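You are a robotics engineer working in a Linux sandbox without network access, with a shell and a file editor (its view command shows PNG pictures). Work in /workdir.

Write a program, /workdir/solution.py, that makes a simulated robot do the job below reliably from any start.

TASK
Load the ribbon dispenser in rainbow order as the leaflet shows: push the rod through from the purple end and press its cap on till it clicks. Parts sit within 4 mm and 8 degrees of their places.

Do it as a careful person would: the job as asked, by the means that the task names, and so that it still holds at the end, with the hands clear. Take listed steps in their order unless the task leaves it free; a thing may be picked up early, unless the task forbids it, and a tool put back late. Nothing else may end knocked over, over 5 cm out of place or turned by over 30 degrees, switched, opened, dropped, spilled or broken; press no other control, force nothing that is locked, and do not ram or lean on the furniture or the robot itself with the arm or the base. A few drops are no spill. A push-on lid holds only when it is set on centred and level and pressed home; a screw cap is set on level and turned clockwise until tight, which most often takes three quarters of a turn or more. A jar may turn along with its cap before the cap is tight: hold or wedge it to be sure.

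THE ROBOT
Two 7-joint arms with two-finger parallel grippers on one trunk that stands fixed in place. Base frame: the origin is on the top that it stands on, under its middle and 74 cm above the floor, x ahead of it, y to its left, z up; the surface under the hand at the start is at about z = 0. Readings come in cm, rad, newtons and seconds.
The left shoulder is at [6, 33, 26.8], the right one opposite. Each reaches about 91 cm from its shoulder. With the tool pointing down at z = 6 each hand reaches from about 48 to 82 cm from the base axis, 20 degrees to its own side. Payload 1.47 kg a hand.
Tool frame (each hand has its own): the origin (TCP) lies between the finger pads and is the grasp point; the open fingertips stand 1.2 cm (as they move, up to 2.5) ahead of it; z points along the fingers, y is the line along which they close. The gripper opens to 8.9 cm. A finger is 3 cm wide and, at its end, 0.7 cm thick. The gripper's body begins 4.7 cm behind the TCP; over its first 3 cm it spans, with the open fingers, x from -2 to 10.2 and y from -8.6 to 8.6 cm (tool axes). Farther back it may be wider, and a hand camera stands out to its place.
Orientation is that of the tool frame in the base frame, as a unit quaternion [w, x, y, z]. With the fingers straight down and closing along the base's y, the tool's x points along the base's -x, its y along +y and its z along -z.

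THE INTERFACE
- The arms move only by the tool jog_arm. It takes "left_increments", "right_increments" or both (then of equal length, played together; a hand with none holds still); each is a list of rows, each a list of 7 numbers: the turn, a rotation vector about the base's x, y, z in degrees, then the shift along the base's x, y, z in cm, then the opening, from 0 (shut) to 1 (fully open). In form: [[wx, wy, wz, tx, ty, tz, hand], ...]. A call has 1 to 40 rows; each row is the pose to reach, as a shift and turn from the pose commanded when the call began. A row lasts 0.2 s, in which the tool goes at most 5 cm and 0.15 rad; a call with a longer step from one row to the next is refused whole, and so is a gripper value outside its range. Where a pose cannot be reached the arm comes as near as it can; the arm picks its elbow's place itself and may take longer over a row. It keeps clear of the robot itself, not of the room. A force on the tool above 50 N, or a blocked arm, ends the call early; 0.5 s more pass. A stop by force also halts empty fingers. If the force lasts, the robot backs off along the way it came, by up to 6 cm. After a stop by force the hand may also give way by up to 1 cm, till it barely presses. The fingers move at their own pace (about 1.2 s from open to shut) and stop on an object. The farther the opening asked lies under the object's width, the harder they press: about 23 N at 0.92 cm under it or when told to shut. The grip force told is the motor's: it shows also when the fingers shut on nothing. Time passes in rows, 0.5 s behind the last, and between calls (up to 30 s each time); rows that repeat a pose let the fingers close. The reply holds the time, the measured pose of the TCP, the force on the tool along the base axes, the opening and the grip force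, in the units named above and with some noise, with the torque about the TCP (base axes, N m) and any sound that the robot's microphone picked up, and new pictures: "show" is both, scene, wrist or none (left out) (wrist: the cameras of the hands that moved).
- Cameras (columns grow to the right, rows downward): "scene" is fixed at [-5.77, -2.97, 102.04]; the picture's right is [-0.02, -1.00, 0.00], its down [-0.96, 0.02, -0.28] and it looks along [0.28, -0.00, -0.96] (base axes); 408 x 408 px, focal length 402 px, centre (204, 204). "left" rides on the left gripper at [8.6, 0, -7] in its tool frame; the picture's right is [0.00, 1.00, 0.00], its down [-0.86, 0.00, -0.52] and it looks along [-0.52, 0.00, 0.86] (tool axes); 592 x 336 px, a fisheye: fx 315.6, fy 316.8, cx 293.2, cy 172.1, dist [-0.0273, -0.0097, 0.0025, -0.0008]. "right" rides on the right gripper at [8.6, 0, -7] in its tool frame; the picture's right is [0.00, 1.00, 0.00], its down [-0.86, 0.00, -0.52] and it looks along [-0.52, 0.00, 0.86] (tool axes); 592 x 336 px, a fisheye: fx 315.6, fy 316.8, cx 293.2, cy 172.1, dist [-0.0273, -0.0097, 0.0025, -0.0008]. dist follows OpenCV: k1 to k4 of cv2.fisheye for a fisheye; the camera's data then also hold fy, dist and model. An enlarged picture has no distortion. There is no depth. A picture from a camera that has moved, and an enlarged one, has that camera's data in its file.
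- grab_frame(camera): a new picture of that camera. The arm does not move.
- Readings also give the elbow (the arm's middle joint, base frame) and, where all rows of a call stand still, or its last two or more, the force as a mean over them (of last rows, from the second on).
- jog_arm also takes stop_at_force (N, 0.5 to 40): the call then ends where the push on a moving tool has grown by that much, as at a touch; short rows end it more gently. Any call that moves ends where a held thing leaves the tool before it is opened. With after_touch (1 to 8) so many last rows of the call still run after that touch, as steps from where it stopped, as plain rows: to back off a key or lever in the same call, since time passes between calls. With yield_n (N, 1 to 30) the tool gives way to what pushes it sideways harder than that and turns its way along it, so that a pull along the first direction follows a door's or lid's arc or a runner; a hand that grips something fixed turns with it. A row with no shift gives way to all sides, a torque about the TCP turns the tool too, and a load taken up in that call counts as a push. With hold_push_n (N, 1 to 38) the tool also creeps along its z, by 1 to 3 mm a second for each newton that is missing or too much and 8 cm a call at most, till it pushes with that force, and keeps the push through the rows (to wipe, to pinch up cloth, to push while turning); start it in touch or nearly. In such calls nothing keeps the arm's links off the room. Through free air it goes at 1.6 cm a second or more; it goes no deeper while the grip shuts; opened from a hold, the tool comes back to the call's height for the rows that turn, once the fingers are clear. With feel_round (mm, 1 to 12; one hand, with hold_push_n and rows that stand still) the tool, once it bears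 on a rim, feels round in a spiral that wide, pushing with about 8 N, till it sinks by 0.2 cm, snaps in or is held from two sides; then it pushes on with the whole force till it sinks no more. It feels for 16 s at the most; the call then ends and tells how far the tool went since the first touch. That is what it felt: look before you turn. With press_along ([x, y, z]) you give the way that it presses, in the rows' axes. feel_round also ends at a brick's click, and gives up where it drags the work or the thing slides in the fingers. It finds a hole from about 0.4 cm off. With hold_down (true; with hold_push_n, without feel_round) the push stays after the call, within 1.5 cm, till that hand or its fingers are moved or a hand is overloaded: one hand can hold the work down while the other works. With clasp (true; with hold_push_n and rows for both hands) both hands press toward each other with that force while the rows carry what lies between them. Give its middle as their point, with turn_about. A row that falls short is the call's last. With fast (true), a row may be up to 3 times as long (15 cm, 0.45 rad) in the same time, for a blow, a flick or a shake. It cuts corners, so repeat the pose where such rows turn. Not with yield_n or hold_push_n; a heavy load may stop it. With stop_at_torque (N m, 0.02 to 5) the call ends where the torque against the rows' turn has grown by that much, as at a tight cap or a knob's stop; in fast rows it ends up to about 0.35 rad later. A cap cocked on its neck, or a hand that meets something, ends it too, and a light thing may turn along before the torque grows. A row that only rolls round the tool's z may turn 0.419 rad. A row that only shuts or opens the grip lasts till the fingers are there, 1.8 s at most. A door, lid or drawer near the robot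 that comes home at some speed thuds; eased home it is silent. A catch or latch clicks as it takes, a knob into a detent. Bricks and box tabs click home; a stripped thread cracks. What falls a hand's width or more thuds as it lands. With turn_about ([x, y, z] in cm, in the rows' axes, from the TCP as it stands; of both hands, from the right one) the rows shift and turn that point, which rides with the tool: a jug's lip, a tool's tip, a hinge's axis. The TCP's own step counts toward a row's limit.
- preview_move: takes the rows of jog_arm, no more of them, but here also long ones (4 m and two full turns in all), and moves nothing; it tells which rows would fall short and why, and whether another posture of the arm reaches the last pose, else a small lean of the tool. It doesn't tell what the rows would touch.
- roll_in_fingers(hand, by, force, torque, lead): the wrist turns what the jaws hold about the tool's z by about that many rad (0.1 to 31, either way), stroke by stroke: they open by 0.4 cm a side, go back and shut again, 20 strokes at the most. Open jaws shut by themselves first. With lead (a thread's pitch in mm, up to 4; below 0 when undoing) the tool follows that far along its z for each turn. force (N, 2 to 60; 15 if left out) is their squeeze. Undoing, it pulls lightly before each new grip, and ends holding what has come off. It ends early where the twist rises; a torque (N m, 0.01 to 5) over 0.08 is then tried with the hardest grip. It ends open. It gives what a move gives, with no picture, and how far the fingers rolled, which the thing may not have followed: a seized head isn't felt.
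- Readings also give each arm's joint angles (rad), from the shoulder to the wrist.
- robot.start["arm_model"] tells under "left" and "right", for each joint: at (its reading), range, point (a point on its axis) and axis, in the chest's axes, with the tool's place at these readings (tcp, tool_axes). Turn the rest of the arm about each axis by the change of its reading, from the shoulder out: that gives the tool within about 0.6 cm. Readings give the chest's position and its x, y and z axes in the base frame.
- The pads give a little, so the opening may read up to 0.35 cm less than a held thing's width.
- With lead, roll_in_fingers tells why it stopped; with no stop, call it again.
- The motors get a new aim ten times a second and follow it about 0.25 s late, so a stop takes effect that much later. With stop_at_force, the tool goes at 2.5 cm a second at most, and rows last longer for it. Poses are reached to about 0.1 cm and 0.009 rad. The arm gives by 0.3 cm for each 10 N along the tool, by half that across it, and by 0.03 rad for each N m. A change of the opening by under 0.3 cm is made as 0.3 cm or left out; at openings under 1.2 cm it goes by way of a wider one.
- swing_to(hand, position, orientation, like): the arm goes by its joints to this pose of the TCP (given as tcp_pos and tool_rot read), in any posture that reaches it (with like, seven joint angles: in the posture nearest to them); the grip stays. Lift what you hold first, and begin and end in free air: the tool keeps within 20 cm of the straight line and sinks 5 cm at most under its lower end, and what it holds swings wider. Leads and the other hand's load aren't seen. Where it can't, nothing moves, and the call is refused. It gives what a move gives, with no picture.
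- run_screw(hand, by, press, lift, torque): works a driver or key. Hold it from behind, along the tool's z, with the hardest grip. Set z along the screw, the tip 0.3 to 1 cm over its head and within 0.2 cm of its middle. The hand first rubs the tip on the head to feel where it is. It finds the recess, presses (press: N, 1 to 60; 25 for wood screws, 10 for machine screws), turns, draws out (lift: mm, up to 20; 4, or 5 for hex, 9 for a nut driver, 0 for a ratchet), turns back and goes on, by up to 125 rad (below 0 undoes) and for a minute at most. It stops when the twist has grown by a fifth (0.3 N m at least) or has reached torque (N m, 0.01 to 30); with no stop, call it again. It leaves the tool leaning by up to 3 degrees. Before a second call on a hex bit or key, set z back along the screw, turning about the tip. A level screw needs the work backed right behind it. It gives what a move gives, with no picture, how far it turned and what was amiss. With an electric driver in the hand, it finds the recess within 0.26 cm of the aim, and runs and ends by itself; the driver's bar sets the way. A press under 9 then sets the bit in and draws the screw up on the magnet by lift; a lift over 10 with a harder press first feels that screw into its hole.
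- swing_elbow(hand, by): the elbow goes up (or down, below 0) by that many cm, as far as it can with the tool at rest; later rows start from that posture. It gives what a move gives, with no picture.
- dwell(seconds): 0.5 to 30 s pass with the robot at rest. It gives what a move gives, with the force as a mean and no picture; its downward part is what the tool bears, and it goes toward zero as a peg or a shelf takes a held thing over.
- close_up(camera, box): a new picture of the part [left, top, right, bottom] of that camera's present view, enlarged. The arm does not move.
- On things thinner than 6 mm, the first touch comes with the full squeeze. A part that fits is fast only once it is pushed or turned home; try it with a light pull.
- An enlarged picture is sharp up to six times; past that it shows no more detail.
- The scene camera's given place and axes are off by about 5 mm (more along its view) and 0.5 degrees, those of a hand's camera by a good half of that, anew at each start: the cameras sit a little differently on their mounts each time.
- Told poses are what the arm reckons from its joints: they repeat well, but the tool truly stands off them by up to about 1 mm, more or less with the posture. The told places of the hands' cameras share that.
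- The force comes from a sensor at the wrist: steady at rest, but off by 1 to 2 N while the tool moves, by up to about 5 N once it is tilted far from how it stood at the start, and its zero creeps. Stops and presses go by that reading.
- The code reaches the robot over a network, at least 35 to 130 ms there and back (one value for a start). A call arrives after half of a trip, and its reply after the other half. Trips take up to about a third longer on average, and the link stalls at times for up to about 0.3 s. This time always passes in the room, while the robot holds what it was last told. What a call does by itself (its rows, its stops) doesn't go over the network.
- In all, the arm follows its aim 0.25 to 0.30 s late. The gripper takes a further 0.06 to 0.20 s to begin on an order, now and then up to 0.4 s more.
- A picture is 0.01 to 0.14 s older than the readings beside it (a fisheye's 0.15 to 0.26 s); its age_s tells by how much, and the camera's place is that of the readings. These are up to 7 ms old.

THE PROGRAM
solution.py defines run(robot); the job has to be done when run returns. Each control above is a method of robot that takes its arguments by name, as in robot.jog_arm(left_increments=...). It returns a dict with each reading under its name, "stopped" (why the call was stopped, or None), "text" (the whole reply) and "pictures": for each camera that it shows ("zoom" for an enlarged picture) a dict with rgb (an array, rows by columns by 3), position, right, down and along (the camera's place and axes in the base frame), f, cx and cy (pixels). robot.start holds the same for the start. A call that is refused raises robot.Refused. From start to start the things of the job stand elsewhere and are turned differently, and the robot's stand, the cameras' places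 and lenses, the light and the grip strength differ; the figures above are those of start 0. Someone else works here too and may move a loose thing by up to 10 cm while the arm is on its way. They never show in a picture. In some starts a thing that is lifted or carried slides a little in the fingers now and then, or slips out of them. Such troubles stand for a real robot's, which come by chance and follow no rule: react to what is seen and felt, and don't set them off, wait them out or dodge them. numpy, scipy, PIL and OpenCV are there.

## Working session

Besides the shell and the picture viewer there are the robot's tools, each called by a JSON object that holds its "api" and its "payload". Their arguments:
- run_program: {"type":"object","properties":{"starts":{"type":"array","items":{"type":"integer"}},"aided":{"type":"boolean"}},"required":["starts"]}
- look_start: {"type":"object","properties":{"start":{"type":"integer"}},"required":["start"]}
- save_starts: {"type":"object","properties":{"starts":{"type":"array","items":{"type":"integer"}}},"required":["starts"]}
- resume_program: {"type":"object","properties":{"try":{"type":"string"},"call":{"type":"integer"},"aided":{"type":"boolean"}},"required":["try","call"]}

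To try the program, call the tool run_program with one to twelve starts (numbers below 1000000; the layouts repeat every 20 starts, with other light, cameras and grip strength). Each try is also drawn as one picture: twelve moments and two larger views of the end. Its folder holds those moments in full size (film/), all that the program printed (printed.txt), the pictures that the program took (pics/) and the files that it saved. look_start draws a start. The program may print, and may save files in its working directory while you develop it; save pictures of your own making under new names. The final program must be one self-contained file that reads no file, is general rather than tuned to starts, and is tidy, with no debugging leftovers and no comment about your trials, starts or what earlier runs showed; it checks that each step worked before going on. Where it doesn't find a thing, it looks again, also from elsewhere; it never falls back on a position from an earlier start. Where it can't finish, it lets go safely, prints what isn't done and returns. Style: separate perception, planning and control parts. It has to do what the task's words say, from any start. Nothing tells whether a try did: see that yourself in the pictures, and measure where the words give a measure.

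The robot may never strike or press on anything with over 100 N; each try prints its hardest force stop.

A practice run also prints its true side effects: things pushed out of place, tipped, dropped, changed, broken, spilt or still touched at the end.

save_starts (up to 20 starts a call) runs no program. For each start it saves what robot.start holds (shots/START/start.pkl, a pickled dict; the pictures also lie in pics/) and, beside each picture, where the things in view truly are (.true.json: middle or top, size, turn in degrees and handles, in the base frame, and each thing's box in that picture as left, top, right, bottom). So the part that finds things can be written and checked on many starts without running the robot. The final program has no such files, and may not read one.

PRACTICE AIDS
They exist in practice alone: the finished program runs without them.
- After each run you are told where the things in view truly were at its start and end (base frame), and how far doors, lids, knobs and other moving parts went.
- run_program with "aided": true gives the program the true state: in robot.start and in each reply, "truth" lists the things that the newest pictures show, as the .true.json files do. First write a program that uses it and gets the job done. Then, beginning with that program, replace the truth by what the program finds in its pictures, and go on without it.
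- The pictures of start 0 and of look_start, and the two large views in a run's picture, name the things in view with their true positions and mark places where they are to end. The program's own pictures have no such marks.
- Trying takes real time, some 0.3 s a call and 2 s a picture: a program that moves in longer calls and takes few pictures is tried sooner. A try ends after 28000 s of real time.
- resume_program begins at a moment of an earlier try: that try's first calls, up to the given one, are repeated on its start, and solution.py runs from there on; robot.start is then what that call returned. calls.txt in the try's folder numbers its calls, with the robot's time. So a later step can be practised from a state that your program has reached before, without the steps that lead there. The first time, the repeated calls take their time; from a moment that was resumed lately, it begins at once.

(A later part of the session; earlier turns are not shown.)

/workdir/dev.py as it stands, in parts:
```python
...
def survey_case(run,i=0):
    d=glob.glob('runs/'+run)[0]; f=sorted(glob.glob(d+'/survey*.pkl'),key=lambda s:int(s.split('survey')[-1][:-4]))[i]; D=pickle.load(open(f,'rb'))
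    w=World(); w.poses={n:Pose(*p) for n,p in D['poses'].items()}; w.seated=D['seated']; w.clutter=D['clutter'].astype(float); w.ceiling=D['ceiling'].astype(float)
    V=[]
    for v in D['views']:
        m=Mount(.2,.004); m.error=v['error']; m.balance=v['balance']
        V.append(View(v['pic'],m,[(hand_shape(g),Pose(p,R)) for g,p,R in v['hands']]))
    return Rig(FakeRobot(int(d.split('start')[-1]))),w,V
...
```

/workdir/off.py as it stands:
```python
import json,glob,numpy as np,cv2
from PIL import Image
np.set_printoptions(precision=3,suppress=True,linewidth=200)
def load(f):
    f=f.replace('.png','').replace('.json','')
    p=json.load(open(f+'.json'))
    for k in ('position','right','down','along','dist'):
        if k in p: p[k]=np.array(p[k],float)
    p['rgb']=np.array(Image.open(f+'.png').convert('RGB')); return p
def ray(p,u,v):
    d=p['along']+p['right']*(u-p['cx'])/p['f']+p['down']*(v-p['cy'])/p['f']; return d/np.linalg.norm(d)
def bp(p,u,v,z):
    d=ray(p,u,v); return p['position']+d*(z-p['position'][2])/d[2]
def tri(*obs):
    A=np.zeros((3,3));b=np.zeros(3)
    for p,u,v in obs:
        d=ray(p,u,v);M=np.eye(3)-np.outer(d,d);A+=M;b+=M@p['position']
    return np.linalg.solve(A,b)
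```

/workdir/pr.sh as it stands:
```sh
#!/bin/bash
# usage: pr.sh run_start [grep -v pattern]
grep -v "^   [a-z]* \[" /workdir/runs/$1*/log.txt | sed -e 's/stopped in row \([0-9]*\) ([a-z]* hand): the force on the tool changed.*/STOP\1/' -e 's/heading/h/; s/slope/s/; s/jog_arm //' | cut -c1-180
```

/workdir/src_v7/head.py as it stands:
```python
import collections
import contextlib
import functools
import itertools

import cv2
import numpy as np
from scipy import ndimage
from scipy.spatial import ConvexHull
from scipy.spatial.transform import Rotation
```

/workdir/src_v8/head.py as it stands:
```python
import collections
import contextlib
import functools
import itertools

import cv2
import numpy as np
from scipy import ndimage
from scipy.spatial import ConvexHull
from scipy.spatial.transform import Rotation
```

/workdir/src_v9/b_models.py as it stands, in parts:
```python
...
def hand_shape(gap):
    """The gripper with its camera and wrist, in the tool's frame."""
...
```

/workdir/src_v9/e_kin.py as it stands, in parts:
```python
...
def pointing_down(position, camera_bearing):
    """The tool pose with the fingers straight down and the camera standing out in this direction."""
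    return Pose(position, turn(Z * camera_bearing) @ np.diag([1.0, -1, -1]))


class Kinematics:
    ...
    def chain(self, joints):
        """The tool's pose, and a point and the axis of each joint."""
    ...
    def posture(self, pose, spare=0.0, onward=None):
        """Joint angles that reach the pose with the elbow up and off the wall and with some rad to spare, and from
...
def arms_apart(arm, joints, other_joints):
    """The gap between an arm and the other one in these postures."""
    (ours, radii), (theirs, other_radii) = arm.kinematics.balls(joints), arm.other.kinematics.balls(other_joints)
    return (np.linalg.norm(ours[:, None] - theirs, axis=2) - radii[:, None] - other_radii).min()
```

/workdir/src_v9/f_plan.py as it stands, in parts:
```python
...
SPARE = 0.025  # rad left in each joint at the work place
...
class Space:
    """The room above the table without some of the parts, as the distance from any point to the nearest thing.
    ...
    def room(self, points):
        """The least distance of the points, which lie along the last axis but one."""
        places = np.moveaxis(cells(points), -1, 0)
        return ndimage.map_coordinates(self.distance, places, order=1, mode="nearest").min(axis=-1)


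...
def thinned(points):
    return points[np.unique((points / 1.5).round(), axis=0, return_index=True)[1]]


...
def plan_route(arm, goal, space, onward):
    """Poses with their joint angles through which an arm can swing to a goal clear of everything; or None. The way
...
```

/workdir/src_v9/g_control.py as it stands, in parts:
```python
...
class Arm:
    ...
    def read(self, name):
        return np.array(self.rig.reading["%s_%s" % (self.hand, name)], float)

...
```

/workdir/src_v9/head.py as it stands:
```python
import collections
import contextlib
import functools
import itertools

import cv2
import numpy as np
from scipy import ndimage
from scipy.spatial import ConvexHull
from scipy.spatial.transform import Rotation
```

{"api": "run_program", "payload": {"starts": [110,111,112,113,114,115,116,117,118,119,129,120]}}

```text
start 110: the program ran to its end; ended at 659 s after 355 calls; force stops 0; side effects: none; picture: runs/042_start110/film.png
truly, at the start (base frame, cm): dispenser cradle middle [21.7, 10.2, 2.9], turned 178.0 degrees; red ribbon spool middle [34.2, -14.7, 4.2], turned -12.0 degrees; orange ribbon spool middle [37.4, 0.6, 4.2], turned -12.0 degrees; yellow ribbon spool middle [33.1, -19.8, 4.2], turned -12.0 degrees; green ribbon spool middle [36.3, -4.5, 4.2], turned -12.0 degrees; blue ribbon spool middle [35.3, -9.6, 4.2], turned -12.0 degrees; wooden rod middle [22.0, -7.7, 2.0], turned 106.0 degrees; purple end cap middle [20.3, 20.4, 1.2], turned 96.0 degrees; spool rest middle [35.2, -9.6, 1.8], turned -102.0 degrees; leaflet middle [59.1, 12.0, 13.3], turned -94.0 degrees; rod rest middle [22.1, -8.0, 1.1], turned -74.0 degrees; letter a block middle [43.5, -38.8, 1.4], turned -87.0 degrees; thumb nut middle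 [29.0, -38.5, 0.6], turned 0.0 degrees; letter o block middle [43.9, -44.0, 1.4], turned -94.0 degrees; letter k block middle [43.5, -49.2, 1.4], turned -90.0 degrees
truly, at the end (base frame, cm): dispenser cradle middle [34.4, 20.2, 2.9], turned -135.0 degrees; red ribbon spool middle [38.0, 23.9, 4.2], turned -46.0 degrees; orange ribbon spool middle [36.3, 22.1, 4.2], turned 133.0 degrees; yellow ribbon spool middle [34.4, 20.2, 4.2], turned -36.0 degrees; green ribbon spool middle [32.6, 18.4, 4.2], turned 133.0 degrees; blue ribbon spool middle [30.8, 16.6, 4.2], turned -46.0 degrees; wooden rod middle [33.9, 19.7, 4.1], turned -50.0 degrees; purple end cap middle [40.4, 26.3, 4.1], turned -44.0 degrees; letter a block middle [43.5, -38.8, 1.4], turned -87.0 degrees; letter o block middle [43.9, -44.0, 1.4], turned -94.0 degrees; letter k block middle [43.5, -49.2, 1.4], turned -90.0 degrees; leaflet middle [60.9, -57.0, 13.3], turned -90.0 degrees; thumb nut middle [29.0, -38.5, 0.6], turned 0.0 degrees; leaflet middle [59.1, 12.0, 13.3], turned -94.0 degrees; stamp mount middle [33.5, -57.0, 2.0], turned -90.0 degrees; metal frame middle [23.7, -57.0, 1.4], turned -90.0 degrees
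#232 Trouble: the rod is not in its place.
#355 The dispenser is loaded.

start 111: the program ran to its end; ended at 465 s after 281 calls; force stops 0; side effects: none; picture: runs/042_start111/film.png
truly, at the start (base frame, cm): dispenser cradle middle [33.5, -8.7, 2.9], turned -72.0 degrees; red ribbon spool middle [44.9, -2.4, 4.2], turned -3.0 degrees; orange ribbon spool middle [45.8, 13.2, 4.2], turned -3.0 degrees; yellow ribbon spool middle [44.7, -7.6, 4.2], turned -3.0 degrees; green ribbon spool middle [45.5, 8.0, 4.2], turned -3.0 degrees; blue ribbon spool middle [45.2, 2.8, 4.2], turned -3.0 degrees; wooden rod middle [17.8, -2.2, 2.0], turned 77.0 degrees; purple end cap middle [31.9, 15.8, 1.2], turned 117.0 degrees; leaflet middle [62.2, 1.4, 13.3], turned -92.0 degrees; spool rest middle [45.2, 2.8, 1.8], turned -93.0 degrees; letter a block middle [43.5, -43.8, 1.4], turned -87.0 degrees; rod rest middle [17.7, -2.5, 1.1], turned -103.0 degrees; thumb nut middle [29.0, -43.5, 0.6], turned 0.0 degrees; letter o block middle [43.9, -49.0, 1.4], turned -94.0 degrees
truly, at the end (base frame, cm): dispenser cradle middle [32.0, -18.3, 2.9], turned 89.0 degrees; red ribbon spool middle [31.9, -23.5, 4.2], turned -1.0 degrees; orange ribbon spool middle [31.9, -20.9, 4.2], turned -13.0 degrees; yellow ribbon spool middle [32.0, -18.3, 4.2], turned -1.0 degrees; green ribbon spool middle [32.0, -15.7, 4.2], turned -1.0 degrees; blue ribbon spool middle [32.0, -13.2, 4.2], turned -1.0 degrees; wooden rod middle [32.0, -17.6, 4.1], turned 0.0 degrees; purple end cap middle [31.8, -26.9, 4.1], turned -1.0 degrees; letter a block middle [43.5, -43.8, 1.4], turned -87.0 degrees; letter o block middle [43.9, -49.0, 1.4], turned -94.0 degrees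; letter k block middle [43.5, -54.2, 1.4], turned -90.0 degrees; thumb nut middle [29.0, -43.5, 0.6], turned 0.0 degrees; leaflet middle [60.9, -62.0, 13.3], turned -90.0 degrees; stamp mount middle [33.5, -62.0, 2.0], turned -90.0 degrees; spool rest middle [45.2, 2.8, 1.8], turned -93.0 degrees; metal frame middle [23.7, -62.0, 1.4], turned -90.0 degrees
#281 The dispenser is loaded.

start 112: the program ran to its end; ended at 481 s after 303 calls; force stops 0; side effects: none; picture: runs/042_start112/film.png
truly, at the start (base frame, cm): dispenser cradle middle [34.4, 22.2, 2.9], turned 174.0 degrees; red ribbon spool middle [32.7, -10.8, 4.2], turned 0.0 degrees; orange ribbon spool middle [32.7, 4.8, 4.2], turned 0.0 degrees; yellow ribbon spool middle [32.8, -16.0, 4.2], turned 0.0 degrees; green ribbon spool middle [32.7, -0.4, 4.2], turned 0.0 degrees; blue ribbon spool middle [32.7, -5.6, 4.2], turned 0.0 degrees; wooden rod middle [22.8, -6.3, 2.0], turned 84.0 degrees; purple end cap middle [12.6, -5.0, 1.2], turned 115.0 degrees; leaflet middle [59.3, -9.5, 13.3], turned -80.0 degrees; spool rest middle [32.7, -5.6, 1.8], turned -90.0 degrees; rod rest middle [22.7, -6.7, 1.1], turned -96.0 degrees
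truly, at the end (base frame, cm): dispenser cradle middle [42.0, 22.4, 2.9], turned -90.0 degrees; red ribbon spool middle [42.0, 27.7, 4.2], turned 0.0 degrees; orange ribbon spool middle [42.0, 25.1, 4.2], turned -180.0 degrees; yellow ribbon spool middle [42.0, 22.5, 4.2], turned -175.0 degrees; green ribbon spool middle [42.0, 19.9, 4.2], turned -2.0 degrees; blue ribbon spool middle [42.0, 17.3, 4.2], turned -3.0 degrees; wooden rod middle [42.0, 21.7, 4.1], turned 9.0 degrees; purple end cap middle [42.0, 31.0, 4.1], turned 176.0 degrees; letter a block middle [43.5, -48.8, 1.4], turned -87.0 degrees; letter o block middle [43.9, -54.0, 1.4], turned -94.0 degrees; thumb nut middle [29.0, -48.5, 0.6], turned 0.0 degrees; letter k block middle [43.5, -59.2, 1.4], turned -90.0 degrees; leaflet middle [59.3, -9.5, 13.3], turned -80.0 degrees; leaflet middle [60.9, -67.0, 13.3], turned -90.0 degrees; stamp mount middle [33.5, -67.0, 2.0], turned -90.0 degrees
#303 The dispenser is loaded.

start 113: the program ran to its end; ended at 526 s after 290 calls; force stops 0; side effects: none; picture: runs/042_start113/film.png
truly, at the start (base frame, cm): dispenser cradle middle [33.8, -18.8, 2.9], turned -22.0 degrees; red ribbon spool middle [34.4, 0.2, 4.2], turned 17.0 degrees; orange ribbon spool middle [29.8, 15.2, 4.2], turned 17.0 degrees; yellow ribbon spool middle [35.9, -4.7, 4.2], turned 17.0 degrees; green ribbon spool middle [31.4, 10.2, 4.2], turned 17.0 degrees; blue ribbon spool middle [32.9, 5.2, 4.2], turned 17.0 degrees; wooden rod middle [18.0, 1.4, 2.0], turned 82.0 degrees; purple end cap middle [18.7, 18.0, 1.2], turned 80.0 degrees; leaflet middle [55.9, -0.7, 13.3], turned -96.0 degrees; spool rest middle [32.9, 5.2, 1.8], turned -73.0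 degrees; rod rest middle [17.9, 1.1, 1.1], turned -98.0 degrees; letter a block middle [38.5, -38.8, 1.4], turned -87.0 degrees; thumb nut middle [24.0, -38.5, 0.6], turned 0.0 degrees; letter o block middle [38.9, -44.0, 1.4], turned -94.0 degrees
truly, at the end (base frame, cm): dispenser cradle middle [32.0, -21.2, 2.9], turned 136.0 degrees; red ribbon spool middle [35.7, -24.8, 4.2], turned 46.0 degrees; orange ribbon spool middle [34.0, -23.0, 4.2], turned 46.0 degrees; yellow ribbon spool middle [32.0, -21.2, 4.2], turned 46.0 degrees; green ribbon spool middle [30.2, -19.4, 4.2], turned 44.0 degrees; blue ribbon spool middle [28.4, -17.6, 4.2], turned 20.0 degrees; wooden rod middle [31.5, -20.7, 4.1], turned -135.0 degrees; purple end cap middle [38.2, -27.2, 4.1], turned 45.0 degrees; letter a block middle [38.5, -38.8, 1.4], turned -87.0 degrees; letter o block middle [38.9, -44.0, 1.4], turned -94.0 degrees; leaflet middle [55.9, -57.0, 13.3], turned -90.0 degrees; letter k block middle [38.5, -49.2, 1.4], turned -90.0 degrees; thumb nut middle [24.0, -38.5, 0.6], turned 0.0 degrees; stamp mount middle [28.5, -57.0, 2.0], turned -90.0 degrees; leaflet middle [55.9, -0.7, 13.3], turned -96.0 degrees; spool rest middle [32.9, 5.2, 1.8], turned -73.0 degrees
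#290 The dispenser is loaded.

start 114: the program ran to its end; ended at 460 s after 282 calls; force stops 0; side effects: none; picture: runs/042_start114/film.png
truly, at the start (base frame, cm): dispenser cradle middle [27.3, -5.6, 2.9], turned -96.0 degrees; red ribbon spool middle [40.4, -5.4, 4.2], turned 0.0 degrees; orange ribbon spool middle [40.3, 10.2, 4.2], turned 0.0 degrees; yellow ribbon spool middle [40.4, -10.6, 4.2], turned 0.0 degrees; green ribbon spool middle [40.3, 5.0, 4.2], turned 0.0 degrees; blue ribbon spool middle [40.3, -0.2, 4.2], turned 0.0 degrees; wooden rod middle [15.1, -5.6, 2.0], turned 108.0 degrees; purple end cap middle [25.1, 8.3, 1.2], turned 111.0 degrees; leaflet middle [57.6, -4.2, 13.3], turned -90.0 degrees; spool rest middle [40.3, -0.2, 1.8], turned -90.0 degrees; rod rest middle [15.2, -5.9, 1.1], turned -72.0 degrees; letter a block middle [38.5, -43.8, 1.4], turned -87.0 degrees
truly, at the end (base frame, cm): dispenser cradle middle [29.9, -26.4, 2.9], turned 90.0 degrees; red ribbon spool middle [29.9, -31.5, 4.2], turned 0.0 degrees; orange ribbon spool middle [29.9, -29.0, 4.2], turned 0.0 degrees; yellow ribbon spool middle [29.9, -26.4, 4.2], turned 0.0 degrees; green ribbon spool middle [29.9, -23.9, 4.2], turned 165.0 degrees; blue ribbon spool middle [29.9, -21.3, 4.2], turned 168.0 degrees; wooden rod middle [29.9, -25.7, 4.1], turned -5.0 degrees; purple end cap middle [29.9, -35.0, 4.1], turned -175.0 degrees; letter a block middle [38.5, -43.8, 1.4], turned -87.0 degrees; letter o block middle [38.9, -49.0, 1.4], turned -94.0 degrees; letter k block middle [38.5, -54.2, 1.4], turned -90.0 degrees; leaflet middle [55.9, -62.0, 13.3], turned -90.0 degrees; thumb nut middle [24.0, -43.5, 0.6],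 turned 0.0 degrees; stamp mount middle [28.5, -62.0, 2.0], turned -90.0 degrees; leaflet middle [57.6, -4.2, 13.3], turned -90.0 degrees
#282 The dispenser is loaded.

start 115: the program ran to its end; ended at 499 s after 282 calls; force stops 0; side effects: none; picture: runs/042_start115/film.png
truly, at the start (base frame, cm): dispenser cradle middle [34.8, -18.9, 2.9], turned 91.0 degrees; red ribbon spool middle [37.8, 1.0, 4.2], turned 5.0 degrees; orange ribbon spool middle [36.4, 16.5, 4.2], turned 5.0 degrees; yellow ribbon spool middle [38.2, -4.2, 4.2], turned 5.0 degrees; green ribbon spool middle [36.9, 11.3, 4.2], turned 5.0 degrees; blue ribbon spool middle [37.3, 6.2, 4.2], turned 5.0 degrees; wooden rod middle [23.2, 6.7, 2.0], turned 128.0 degrees; purple end cap middle [32.5, 25.1, 1.2], turned 60.0 degrees; leaflet middle [55.2, 2.0, 13.3], turned -88.0 degrees; spool rest middle [37.3, 6.2, 1.8], turned -85.0 degrees; rod rest middle [23.4, 6.5, 1.1], turned -52.0 degrees; letter a block middle [38.5, -38.8, 1.4], turned -87.0 degrees; letter o block middle [38.9, -44.0, 1.4], turned -94.0 degrees; thumb nut middle [24.0, -38.5, 0.6], turned 0.0 degrees; letter k block middle [38.5, -49.2, 1.4], turned -90.0 degrees; leaflet middle [55.9, -57.0, 13.3], turned -90.0 degrees
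truly, at the end (base frame, cm): dispenser cradle middle [32.1, -21.2, 2.9], turned 135.0 degrees; red ribbon spool middle [35.8, -24.9, 4.2], turned -135.0 degrees; orange ribbon spool middle [34.0, -23.1, 4.2], turned 44.0 degrees; yellow ribbon spool middle [32.1, -21.2, 4.2], turned 33.0 degrees; green ribbon spool middle [30.3, -19.4, 4.2], turned -118.0 degrees; blue ribbon spool middle [28.5, -17.6, 4.2], turned -131.0 degrees; wooden rod middle [31.6, -20.7, 4.1], turned -135.0 degrees; purple end cap middle [38.2, -27.2, 4.1], turned -135.0 degrees; letter a block middle [38.5, -38.8, 1.4], turned -87.0 degrees; letter o block middle [38.9, -44.0, 1.4], turned -94.0 degrees; leaflet middle [55.9, -57.0, 13.3], turned -90.0 degrees; letter k block middle [38.5, -49.2, 1.4], turned -90.0 degrees; thumb nut middle [24.0, -38.5, 0.6], turned 0.0 degrees; stamp mount middle [28.5, -57.0, 2.0], turned -90.0 degrees; leaflet middle [55.2, 2.0, 13.3], turned -88.0 degrees; spool rest middle [37.3, 6.1, 1.8], turned -85.0 degrees
#282 The dispenser is loaded.

start 116: the program ran to its end; ended at 643 s after 360 calls; force stops 0; side effects: none; picture: runs/042_start116/film.png
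truly, at the start (base frame, cm): dispenser cradle middle [12.9, -9.5, 2.9], turned -69.0 degrees; red ribbon spool middle [42.6, 1.7, 4.2], turned 17.0 degrees; orange ribbon spool middle [37.9, 16.6, 4.2], turned 17.0 degrees; yellow ribbon spool middle [44.1, -3.3, 4.2], turned 17.0 degrees; green ribbon spool middle [39.5, 11.6, 4.2], turned 17.0 degrees; blue ribbon spool middle [41.0, 6.6, 4.2], turned 17.0 degrees; wooden rod middle [30.6, -20.2, 2.0], turned 94.0 degrees; purple end cap middle [27.6, -4.9, 1.2], turned 121.0 degrees; spool rest middle [41.0, 6.6, 1.8], turned -73.0 degrees; leaflet middle [60.9, -11.5, 13.3], turned -89.0 degrees; rod rest middle [30.6, -20.6, 1.1], turned -86.0 degrees; letter a block middle [43.5, -48.8, 1.4], turned -87.0 degrees; thumb nut middle [29.0, -48.5, 0.6], turned 0.0 degrees; letter o block middle [43.9, -54.0, 1.4], turned -94.0 degrees
truly, at the end (base frame, cm): dispenser cradle middle [42.1, -26.5, 2.9], turned 105.0 degrees; red ribbon spool middle [43.4, -31.4, 4.2], turned -165.0 degrees; orange ribbon spool middle [42.7, -29.0, 4.2], turned 15.0 degrees; yellow ribbon spool middle [42.1, -26.4, 4.2], turned -165.0 degrees; green ribbon spool middle [41.4, -24.0, 4.2], turned -165.0 degrees; blue ribbon spool middle [40.8, -21.5, 4.2], turned 8.0 degrees; wooden rod middle [41.9, -25.8, 4.1], turned -18.0 degrees; purple end cap middle [44.3, -34.8, 4.1], turned -164.0 degrees; letter a block middle [43.5, -48.8, 1.4], turned -87.0 degrees; letter o block middle [43.9, -54.0, 1.4], turned -94.0 degrees; thumb nut middle [29.0, -48.5, 0.6], turned 0.0 degrees; letter k block middle [43.5, -59.2, 1.4], turned -90.0 degrees; rod rest middle [30.6, -20.6, 1.1], turned -86.0 degrees; leaflet middle [60.9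, -11.5, 13.3], turned -89.0 degrees; leaflet middle [60.9, -67.0, 13.3], turned -90.0 degrees; spool rest middle [41.1, 6.7, 1.8], turned -73.0 degrees
#211 Trouble: the left hand has no free way.
#360 The dispenser is loaded.

start 117: the program ran to its end; ended at 485 s after 278 calls; force stops 0; side effects: none; picture: runs/042_start117/film.png
truly, at the start (base frame, cm): dispenser cradle middle [27.6, 11.2, 2.9], turned -175.0 degrees; red ribbon spool middle [44.0, 2.0, 4.2], turned 8.0 degrees; orange ribbon spool middle [41.8, 17.4, 4.2], turned 8.0 degrees; yellow ribbon spool middle [44.8, -3.2, 4.2], turned 8.0 degrees; green ribbon spool middle [42.5, 12.3, 4.2], turned 8.0 degrees; blue ribbon spool middle [43.3, 7.1, 4.2], turned 8.0 degrees; wooden rod middle [19.2, -6.4, 2.0], turned 70.0 degrees; purple end cap middle [15.0, 14.0, 1.2], turned 127.0 degrees; spool rest middle [43.3, 7.1, 1.8], turned -82.0 degrees; leaflet middle [61.6, 2.7, 13.3], turned -86.0 degrees; rod rest middle [19.1, -6.8, 1.1], turned -110.0 degrees; letter a block middle [43.5, -38.8, 1.4], turned -87.0 degrees; thumb nut middle [29.0, -38.5, 0.6], turned 0.0 degrees
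truly, at the end (base frame, cm): dispenser cradle middle [31.9, -6.6, 2.9], turned 90.0 degrees; red ribbon spool middle [31.9, -11.8, 4.2], turned 0.0 degrees; orange ribbon spool middle [31.9, -9.2, 4.2], turned 0.0 degrees; yellow ribbon spool middle [31.9, -6.7, 4.2], turned 0.0 degrees; green ribbon spool middle [32.0, -4.1, 4.2], turned 0.0 degrees; blue ribbon spool middle [32.0, -1.5, 4.2], turned 0.0 degrees; wooden rod middle [32.0, -5.9, 4.1], turned -143.0 degrees; purple end cap middle [31.9, -15.2, 4.1], turned -1.0 degrees; letter a block middle [43.5, -38.8, 1.4], turned -87.0 degrees; letter o block middle [43.9, -44.0, 1.4], turned -94.0 degrees; letter k block middle [43.5, -49.2, 1.4], turned -90.0 degrees; leaflet middle [60.9, -57.0, 13.3], turned -90.0 degrees; thumb nut middle [29.0, -38.5, 0.6], turned 0.0 degrees; stamp mount middle [33.5, -57.0, 2.0], turned -90.0 degrees; spool rest middle [43.4, 7.1, 1.8], turned -82.0 degrees; metal frame middle [23.7, -57.0, 1.4], turned -90.0 degrees
#278 The dispenser is loaded.

start 118: the program ran to its end; ended at 553 s after 316 calls; force stops 0; side effects: none; picture: runs/042_start118/film.png
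truly, at the start (base frame, cm): dispenser cradle middle [41.5, 15.1, 2.9], turned -172.0 degrees; red ribbon spool middle [34.8, -16.1, 4.2], turned -29.0 degrees; orange ribbon spool middle [42.4, -2.4, 4.2], turned -29.0 degrees; yellow ribbon spool middle [32.3, -20.6, 4.2], turned -29.0 degrees; green ribbon spool middle [39.8, -7.0, 4.2], turned -29.0 degrees; blue ribbon spool middle [37.3, -11.5, 4.2], turned -29.0 degrees; wooden rod middle [20.3, -17.0, 2.0], turned 58.0 degrees; purple end cap middle [21.0, 0.4, 1.2], turned 109.0 degrees; spool rest middle [37.3, -11.5, 1.8], turned -119.0 degrees; leaflet middle [63.3, -2.9, 13.3], turned -90.0 degrees; rod rest middle [20.1, -17.3, 1.1], turned -122.0 degrees; letter a block middle [43.5, -48.8, 1.4], turned -87.0 degrees
truly, at the end (base frame, cm): dispenser cradle middle [30.0, 22.2, 2.9], turned -90.0 degrees; red ribbon spool middle [29.9, 27.4, 4.2], turned 0.0 degrees; orange ribbon spool middle [30.0, 24.8, 4.2], turned -180.0 degrees; yellow ribbon spool middle [30.0, 22.1, 4.2], turned 0.0 degrees; green ribbon spool middle [30.0, 19.6, 4.2], turned 179.0 degrees; blue ribbon spool middle [30.0, 17.1, 4.2], turned -1.0 degrees; wooden rod middle [30.0, 21.4, 4.1], turned 1.0 degrees; purple end cap middle [29.9, 30.7, 4.1], turned 179.0 degrees; letter a block middle [43.5, -48.8, 1.4], turned -87.0 degrees; letter o block middle [43.9, -54.0, 1.4], turned -94.0 degrees; thumb nut middle [29.0, -48.5, 0.6], turned 0.0 degrees; letter k block middle [43.5, -59.2, 1.4], turned -90.0 degrees; leaflet middle [60.9, -67.0, 13.3], turned -90.0 degrees; spool rest middle [37.5, -11.6, 1.8], turned -119.0 degrees; stamp mount middle [33.5, -67.0, 2.0], turned -90.0 degrees; rod rest middle [20.2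, -17.3, 1.1], turned -122.0 degrees
#316 The dispenser is loaded.

start 119: the program ran to its end; ended at 472 s after 287 calls; force stops 0; side effects: none; picture: runs/042_start119/film.png
truly, at the start (base frame, cm): dispenser cradle middle [13.0, 8.7, 2.9], turned 3.0 degrees; red ribbon spool middle [43.1, -11.9, 4.2], turned 15.0 degrees; orange ribbon spool middle [39.2, 3.2, 4.2], turned 15.0 degrees; yellow ribbon spool middle [44.4, -16.9, 4.2], turned 15.0 degrees; green ribbon spool middle [40.5, -1.8, 4.2], turned 15.0 degrees; blue ribbon spool middle [41.8, -6.9, 4.2], turned 15.0 degrees; wooden rod middle [27.5, -3.0, 2.0], turned 83.0 degrees; purple end cap middle [22.8, 20.0, 1.2], turned 113.0 degrees; spool rest middle [41.8, -6.9, 1.8], turned -75.0 degrees; letter a block middle [43.5, -38.8, 1.4], turned -87.0 degrees; leaflet middle [61.3, 10.3, 13.3], turned -89.0 degrees; rod rest middle [27.5, -3.4, 1.1], turned -97.0 degrees; letter o block middle [43.9, -44.0, 1.4], turned -94.0 degrees; thumb nut middle [29.0, -38.5, 0.6], turned 0.0 degrees; letter k block middle [43.5, -49.2, 1.4], turned -90.0 degrees; leaflet middle [60.9, -57.0, 13.3], turned -90.0 degrees
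truly, at the end (base frame, cm): dispenser cradle middle [28.1, -26.4, 2.9], turned 90.0 degrees; red ribbon spool middle [28.1, -31.5, 4.2], turned 5.0 degrees; orange ribbon spool middle [28.1, -29.0, 4.2], turned -36.0 degrees; yellow ribbon spool middle [28.1, -26.3, 4.2], turned 57.0 degrees; green ribbon spool middle [28.1, -23.7, 4.2], turned -32.0 degrees; blue ribbon spool middle [28.1, -21.2, 4.2], turned 14.0 degrees; wooden rod middle [28.1, -25.7, 4.1], turned 0.0 degrees; purple end cap middle [28.1, -35.0, 4.1], turned -1.0 degrees; letter a block middle [43.5, -38.8, 1.4], turned -87.0 degrees; letter o block middle [43.9, -44.0, 1.4], turned -94.0 degrees; letter k block middle [43.5, -49.2, 1.4], turned -90.0 degrees; leaflet middle [60.9, -57.0, 13.3], turned -90.0 degrees; thumb nut middle [29.0, -38.5, 0.6], turned 0.0 degrees; leaflet middle [61.3, 10.3, 13.3], turned -89.0 degrees; stamp mount middle [33.5, -57.0, 2.0], turned -90.0 degrees; metal frame middle [23.7, -57.0, 1.4], turned -90.0 degrees
#287 The dispenser is loaded.

start 129: the program ran to its end; ended at 490 s after 298 calls; force stops 0; side effects: none; picture: runs/042_start129/film.png
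truly, at the start (base frame, cm): dispenser cradle middle [26.2, -17.7, 2.9], turned 122.0 degrees; red ribbon spool middle [26.9, 15.2, 4.2], turned -4.0 degrees; orange ribbon spool middle [28.0, 30.8, 4.2], turned -4.0 degrees; yellow ribbon spool middle [26.5, 10.0, 4.2], turned -4.0 degrees; green ribbon spool middle [27.6, 25.6, 4.2], turned -4.0 degrees; blue ribbon spool middle [27.2, 20.4, 4.2], turned -4.0 degrees; wooden rod middle [16.4, 5.0, 2.0], turned 84.0 degrees; purple end cap middle [13.8, 24.8, 1.2], turned 73.0 degrees; leaflet middle [51.2, 11.8, 13.3], turned -85.0 degrees; spool rest middle [27.2, 20.4, 1.8], turned -94.0 degrees; rod rest middle [16.4, 4.7, 1.1], turned -96.0 degrees; letter a block middle [33.5, -33.8, 1.4], turned -87.0 degrees
truly, at the end (base frame, cm): dispenser cradle middle [30.0, -12.4, 2.9], turned 75.0 degrees; red ribbon spool middle [28.7, -17.4, 4.2], turned 165.0 degrees; orange ribbon spool middle [29.3, -15.0, 4.2], turned -15.0 degrees; yellow ribbon spool middle [30.0, -12.4, 4.2], turned -15.0 degrees; green ribbon spool middle [30.6, -9.9, 4.2], turned -21.0 degrees; blue ribbon spool middle [31.3, -7.4, 4.2], turned -15.0 degrees; wooden rod middle [30.2, -11.6, 4.1], turned -8.0 degrees; purple end cap middle [27.8, -20.6, 4.1], turned -13.0 degrees; leaflet middle [50.9, -52.0, 13.3], turned -90.0 degrees; letter o block middle [33.9, -39.0, 1.4], turned -94.0 degrees; letter a block middle [33.5, -33.8, 1.4], turned -87.0 degrees; letter k block middle [33.5, -44.2, 1.4], turned -90.0 degrees; leaflet middle [51.2, 11.8, 13.3], turned -85.0 degrees; spool rest middle [27.2, 20.4, 1.8], turned -94.0 degrees; stamp mount middle [23.5, -52.0, 2.0], turned -90.0 degrees; thumb nut middle [19.0, -33.5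, 0.6], turned 0.0 degrees
#298 The dispenser is loaded.

start 120: the program ran to its end; ended at 475 s after 279 calls; force stops 0; side effects: none; picture: runs/042_start120/film.png
truly, at the start (base frame, cm): dispenser cradle middle [12.1, -6.5, 2.9], turned 72.0 degrees; red ribbon spool middle [40.8, -21.3, 4.2], turned 33.0 degrees; orange ribbon spool middle [32.4, -8.1, 4.2], turned 33.0 degrees; yellow ribbon spool middle [43.7, -25.6, 4.2], turned 33.0 degrees; green ribbon spool middle [35.2, -12.5, 4.2], turned 33.0 degrees; blue ribbon spool middle [38.0, -16.9, 4.2], turned 33.0 degrees; wooden rod middle [22.8, -17.8, 2.0], turned 84.0 degrees; purple end cap middle [30.8, 6.4, 1.2], turned 89.0 degrees; leaflet middle [62.0, -5.7, 13.3], turned -92.0 degrees; letter a block middle [43.5, -48.8, 1.4], turned -87.0 degrees; letter o block middle [43.9, -54.0, 1.4], turned -94.0 degrees; letter k block middle [43.5, -59.2, 1.4], turned -90.0 degrees; thumb nut middle [29.0, -48.5, 0.6], turned 0.0 degrees; leaflet middle [60.9, -67.0, 13.3], turned -90.0 degrees; stamp mount middle [33.5, -67.0, 2.0], turned -90.0 degrees; spool rest middle [38.0, -16.9, 1.8], turned -57.0 degrees
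truly, at the end (base frame, cm): dispenser cradle middle [42.0, 5.6, 2.9], turned 105.0 degrees; red ribbon spool middle [43.3, 0.7, 4.2], turned 15.0 degrees; orange ribbon spool middle [42.7, 3.0, 4.2], turned 15.0 degrees; yellow ribbon spool middle [42.0, 5.6, 4.2], turned 15.0 degrees; green ribbon spool middle [41.3, 8.1, 4.2], turned 15.0 degrees; blue ribbon spool middle [40.6, 10.6, 4.2], turned 15.0 degrees; wooden rod middle [41.8, 6.2, 4.1], turned 15.0 degrees; purple end cap middle [44.2, -2.7, 4.1], turned 14.0 degrees; letter a block middle [43.5, -48.8, 1.4], turned -87.0 degrees; letter o block middle [43.9, -54.0, 1.4], turned -94.0 degrees; thumb nut middle [29.0, -48.5, 0.6], turned 0.0 degrees; letter k block middle [43.5, -59.2, 1.4], turned -90.0 degrees; spool rest middle [38.2, -16.8, 1.8], turned -57.0 degrees; leaflet middle [60.9, -67.0, 13.3], turned -90.0 degrees; rod rest middle [22.8, -18.1, 1.1], turned -96.0 degrees; stamp mount middle [33.5, -67.0, 2.0], turned -90.0 degrees
#279 The dispenser is loaded.
```

```bash
cd /workdir; ./pr.sh 042_start110 | sed -n '/insert_rod/,/press_cap/p' | head -70; echo ------; ./pr.sh 042_start116 | grep -v "^  fit" | sed -n '1,6p;/insert_rod/,$p' | head -70
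```

```text
#188 cpu108 insert_rod 
#188 cpu110 approach rod right c0.0 -> [15.66 1.63 4.24] h 45.1 s -0.3
  fit110 #192 rod [24.27 -15.29 1.98] h 106.4 s 0.0 moved [ 0.11 -0.05 -0.12] sup [0.83]
  fit111 #194 rod [24.28 -15.25 1.95] h 106.5 s -0.0 moved [ 0.04 -0.02 -0.03] sup [0.86]
   #196 t362 right p[ 24.48 -15.9    3.68] f[ 0.  -0.1  0.1] gap 4.04  
  fit112 #200 rod [24.27 -15.24 10.77] h 106.7 s -0.2 moved [ 0.01 -0.02 -0.03] sup [0.83]
  fit113 #203 rod [15.64 1.62 10.73] h 45.0 s -0.3 moved [-0.07  0.03  0.02] sup [0.79]
  fit114 #206 cradle [33.97 19.85 -0.06] h -135.2 s 0.2 moved [ 0.05  0.09 -0.06] sup [0.77]
   #208 t383 right p[15.19  1.18  5.99] f[ 0.1  0.  -0.1] gap 2.40  
  fit115 #216 cradle [34.00 19.82 -0.01] h -135.1 s 0.3 moved [-0.    0.05 -0.01] sup [0.74 0.72]
  like red [0.9]
  like orange [0.73]
  like yellow [0.77]
  like green [0.76]
  like blue [0.74]
  fit117 #216 rod [15.65 1.58 4.53] h 44.9 s -0.4 moved [-0.   -0.07  0.28] sup [0.87 0.88]
  fit119 #221 cradle [34.06 19.89 0.11] h -135.1 s 0.2 moved [-0.09 -0.01  0.11] sup [0.81]
   #224 t403 left p[40.86 26.73  5.21] f[-0.1 -0.3  0.4] gap 2.96  
   #225 t405 left p[40.43 26.25  5.18] f[-0.1 -0.1  0.7] gap 2.96  
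   #226 t412 right p[27.31 13.21  5.78] f[0.1 0.4 0.5] gap 2.40 STOP30
#227 cpu117 let_go right
  fit120 #231 cradle [33.94 19.94 -0.04] h -135.0 s 0.3 moved [ 0.06 -0.12 -0.04] sup [0.79]
  fit121 #232 rod [27.87 13.85 4.09] h 45.1 s -0.4 moved [-0.07 -0.01 -0.12] sup [0.37]
  fit122 #232 rod [27.64 13.62 4.05] h 45.0 s -0.2 moved [-0.06 -0.01  0.11] sup [0.85]
Trouble: the rod is not in its place.
#260 cpu123 survey 6
  seated ('red', 'orange', 'yellow', 'green', 'blue') missing []
#260 cpu152 place_cradle 
#260 cpu152 insert_rod 
#260 cpu152 approach rod right c0.0 -> None
  fit123 #264 rod [27.66 13.62 4.06] h 45.0 s 0.0 moved [ 0.01  0.12 -0.09] sup [0.86]
  fit124 #266 rod [27.65 13.62 4.06] h 45.1 s -0.1 moved [-0.01  0.01  0.01] sup [0.85]
   #268 t506 right p[27.21 13.19  5.85] f[ 0.2 -0.2  0.2] gap 4.00  
  fit125 #273 cradle [34.06 19.92 0.08] h -135.1 s 0.2 moved [-0.04 -0.06  0.08] sup [0.85]
   #276 t519 left p[40.81 26.68  5.16] f[ 0.2 -0.4  0.4] gap 3.00  
   #277 t520 left p[40.46 26.28  5.19] f[ 0.2 -0.3  0.2] gap 3.00  
   #278 t521 right p[27.7  13.63  5.86] f[-4.2 -4.1  1.4] gap 2.40  
#279 cpu155 let_go right
  fit126 #283 cradle [34.22 20.12 -0.01] h -134.5 s 0.1 moved [-0.24 -0.03 -0.01] sup [0.58]
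  fit127 #283 cradle [34.30 20.23 -0.07] h -134.8 s 0.3 moved [0.1  0.03 0.05] sup [0.8]
  fit128 #284 rod [28.30 14.22 4.01] h 45.2 s -0.2 moved [ 0.03  0.03 -0.17] sup [0.84]
#284 cpu157 press_cap 
------
#32 cpu7 survey 6
  seated () missing []
#32 cpu31 place_cradle 
#32 cpu62 approach cradle right c0.0 -> [26.00 10.00 0.00] h -90.0 s 0.0
   #40 t89 right p[12.88 -9.57  3.6 ] f[ 0.1 -0.4  0.4] gap 7.60  
#44 cpu67 lay_down right 
#186 cpu114 insert_rod 
#186 cpu115 approach rod right c0.0 -> [25.98 -15.90 4.29] h 89.9 s -0.2
   #194 t336 right p[ 31.24 -28.76   3.84] f[ 0.5 -0.4  0.4] gap 4.04  
   #206 t354 right p[ 25.75 -16.58   5.84] f[ 0.6 -0.4  0.5] gap 2.40  
#210 OPEN [32.84 5.97 14.84] h 78.5 s 0.1
#211 OPEN [18.84 5.98 14.82] h 101.4 s 0.0
Trouble: the left hand has no free way.
#211 cpu120 draw_out right
#211 cpu120 put_back right
#213 cpu120 lay_down right 
   #218 t370 right p[ 31.28 -28.76   4.64] f[ 0.2 -0.3  0.5] gap 2.40  
   #219 t372 right p[ 31.35 -28.76   3.8 ] f[ 0.7 -0.4  1.5] gap 2.40 STOP10
#219 cpu121 let_go right
#248 cpu125 survey 6
  seated ('red', 'orange', 'yellow', 'green', 'blue') missing []
#248 cpu159 place_cradle 
#248 cpu178 approach cradle left c0.0 -> [42.00 -26.00 0.00] h 105.0 s 0.0
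   #256 t460 left p[26.03 10.05  3.56] f[ 0.4  0.  -0.2] gap 7.60  
#260 cpu188 lay_down left 
   #264 t482 left p[ 42.02 -26.04   4.35] f[ 0.1  0.2 -5.2] gap 6.00  
   #265 t484 left p[ 41.97 -26.     3.62] f[ 0.4  0.  -4.6] gap 6.00 STOP11
#265 cpu192 let_go left
#268 cpu196 insert_rod 
#268 cpu197 approach rod left c0.0 -> [35.30 -1.03 4.18] h -75.1 s -0.2
   #276 t506 left p[ 31.28 -28.83   3.79] f[ 0.4 -0.1  0. ] gap 3.96  
   #288 t526 left p[35.3  -0.22  5.86] f[ 0.4 -0.2  0. ] gap 2.40  
  like red [0.83]
  like orange [0.79]
  like yellow [0.81]
  like green [0.77]
  like blue [0.76]
   #304 t545 right p[ 44.48 -35.42   5.12] f[ 0.4 -0.4  0.2] gap 3.00  
   #305 t547 right p[ 44.36 -34.85   5.12] f[ 0.2 -0.3 -0.1] gap 3.00  
   #306 t555 left p[ 39.77 -17.41   5.91] f[-1.4  4.4  0.7] gap 2.40  
#307 cpu206 let_go left
#312 cpu207 press_cap 
#312 cpu208 approach cap right c0.0 -> [45.08 -37.64 4.15] h 105.0 s 0.1
   #322 t580 right p[27.37 -4.54  2.98] f[0.3 0.  0.1] gap 4.00  
   #335 t605 left p[ 38.79 -14.41   5.73] f[ 0.5 -0.1 -0.1] gap 0.00  
   #336 t607 left p[ 39.17 -15.38   5.72] f[ 0.5 -0.2 -0.1] gap 0.00  
   #339 t612 right p[ 45.19 -38.49   6.  ] f[-0.1 -0.1  0.3] gap 2.40  
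   #342 t618 right p[ 44.51 -35.43   6.02] f[ 0.4 -0.4  0.1] gap 2.40  
   #343 both [ 39.19 -15.36   5.71] f[-0.3  2.5  0.6] [ 44.43 -35.41   6.04] f[ 0.9 -3.1 -0.2]  
   #344 both [ 39.19 -15.39   5.65] f[-1.   5.8  1.1] [ 44.45 -35.39   6.08] f[ 1.7 -6.8 -0.1]  
   #345 both [ 39.21 -15.4    5.65] f[-2.7  7.9  2. ] [ 44.45 -35.39   6.09] f[ 2.3 -8.9 -0.8]  
   #346 both [ 39.23 -15.43   5.65] f[-2.9 10.5  2.8] [ 44.38 -35.34   6.07] f[  3.2 -10.8  -1.2] {'heard': 'snap'} 
   #347 both [ 39.22 -15.41   5.66] f[-0.1  0.9  0.3] [ 44.36 -35.35   6.06] f[ 0.8 -0.9 -2.4]  
#348 cpu214 let_go right
The dispenser is loaded.
```

```bash
cd /workdir; ./pr.sh 042_start116 | sed -n '/#186 cpu114/,/#211 cpu120 draw/p'; cat > q15.py <<'E'
exec(open('dev.py').read())
np.set_printoptions(precision=3)
rig,w,V=survey_case('042_start116',1); K=rig.left.kinematics
for dx in (0.3,0.16,0,-0.16,-0.3):
  for dz in (0.18,0,-0.18):
    G=pointing_down([18.84+dx,5.98,14.82+dz],np.radians(101.4)); q=K.posture(G); print(dx,dz,q,K.posture(G,SPARE) is not None, None if q is None else K.chain(q)[1][3])
class A(Arm):
    pose=None; joints=None; gap=8.9
L,R=rig.arms
for a,P in ((L,pointing_down([32.84,5.97,14.84],np.radians(78.5))),(R,pointing_down([25.75,-16.58,5.84],np.radians(-90)))):
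    a.__class__=A; a.pose=a.aim=P; a.joints=a.kinematics.posture(P); print(a.joints)
G=pointing_down([18.84,5.98,14.82],np.radians(101.4)); q=K.posture(G); sp=Space(w); pts=thinned(hand_shape(8.9).points)
if q is not None:
  for x in np.linspace(L.joints,q,8): P=K.chain(x)[0]; print(P,sp.room(P(pts)),arms_apart(L,x,R.joints))
print(plan_route(L,G,sp,None))
E
python3 q15.py
```

```text
#186 cpu114 insert_rod 
#186 cpu115 approach rod right c0.0 -> [25.98 -15.90 4.29] h 89.9 s -0.2
  fit143 #190 rod [31.21 -28.20 2.01] h 94.1 s -0.0 moved [0.02 0.02 0.15] sup [0.89]
  fit144 #192 rod [31.24 -28.17 2.03] h 94.1 s -0.2 moved [ 0.03 -0.03  0.02] sup [0.83]
   #194 t336 right p[ 31.24 -28.76   3.84] f[ 0.5 -0.4  0.4] gap 4.04  
  fit145 #198 rod [31.20 -28.22 10.67] h 94.2 s -0.3 moved [ 0.01  0.   -0.03] sup [0.83]
  fit146 #201 rod [26.02 -15.87 10.72] h 89.7 s -0.0 moved [ 0.02 -0.04  0.03] sup [0.85]
  fit147 #204 cradle [25.86 9.99 -0.17] h -90.0 s -0.0 moved [-0.01 -0.16 -0.17] sup [0.73]
   #206 t354 right p[ 25.75 -16.58   5.84] f[ 0.6 -0.4  0.5] gap 2.40  
#210 OPEN [32.84 5.97 14.84] h 78.5 s 0.1
#211 OPEN [18.84 5.98 14.82] h 101.4 s 0.0
Trouble: the left hand has no free way.
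#211 cpu120 draw_out right
0.3 0.18 [ 0.36  -0.648  0.75   2.711  0.511  1.     2.474] True [-8.938 34.831 52.483]
0.3 0 [ 0.363 -0.642  0.75   2.714  0.51   0.992  2.477] True [-8.795 34.825 52.567]
0.3 -0.18 [ 0.366 -0.637  0.75   2.718  0.508  0.984  2.479] True [-8.65  34.816 52.65 ]
0.16 0.18 [ 0.364 -0.651  0.75   2.713  0.513  1.002  2.477] True [-9.008 34.924 52.435]
0.16 0 [ 0.367 -0.646  0.75   2.716  0.511  0.994  2.479] True [-8.865 34.918 52.519]
0.16 -0.18 [ 0.37  -0.64   0.75   2.719  0.51   0.985  2.482] True [-8.72  34.909 52.603]
0 0.18 None False None
0 0 None False None
0 -0.18 None False None
-0.16 0.18 None False None
-0.16 0 None False None
-0.16 -0.18 None False None
-0.3 0.18 None False None
-0.3 0 None False None
-0.3 -0.18 None False None
[ 0.79  -0.184  0.     2.484 -0.     0.841  2.16 ]
[ 0.693 -0.386  0.     2.988  0.     0.54   2.264]
None
```

```bash
cd /workdir && ls && wc -l src/*.py && cat mk.sh && cat src/head.py
```

```text
build.sh
c1.py
cal1.pkl
cal1.py
cal2.py
cal3.pkl
cal3.py
cal4.py
cal5.pkl
cal5.py
colstat.py
d1.py
d2.py
d3.py
dall.sh
dev.py
dimfit.py
dry.py
ed.py
f1.py
f2.py
fits.py
k1.py
k2.py
lib0.py
m1.py
m2.py
m3.py
m4.py
mk.sh
mont.py
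off.py
p1.py
p2.py
p3.py
p4.py
pall.sh
pics
pr.sh
q1.py
q10.py
q11.py
q12.py
q13.py
q14.py
q15.py
q16.py
q2.py
q3.py
q4.py
q5.py
q6.py
q7.py
q8.py
q9.py
runs
shots
solution.py
src
src_v1
src_v2
src_v3
src_v4
src_v5
src_v6
src_v7
src_v8
src_v9
start0
t_debug.py
t_drop.py
t_one.py
t_probe.py
t_survey.py
t_swing.py
v
  136 src/a_geom.py
  106 src/b_models.py
  208 src/c_view.py
  315 src/d_find.py
   84 src/e_kin.py
  317 src/f_plan.py
  153 src/g_control.py
  490 src/h_task.py
   10 src/head.py
 1819 total
#!/bin/bash
cd /workdir && ./build.sh solution.py src/head.py src/?_*.py "$@" && python3 -m pyflakes solution.py 2>/dev/null; python3 -c "import ast;ast.parse(open('/workdir/solution.py').read())"
import collections
import contextlib
import functools
import itertools

import cv2
import numpy as np
from scipy import ndimage
from scipy.spatial import ConvexHull
from scipy.spatial.transform import Rotation
```

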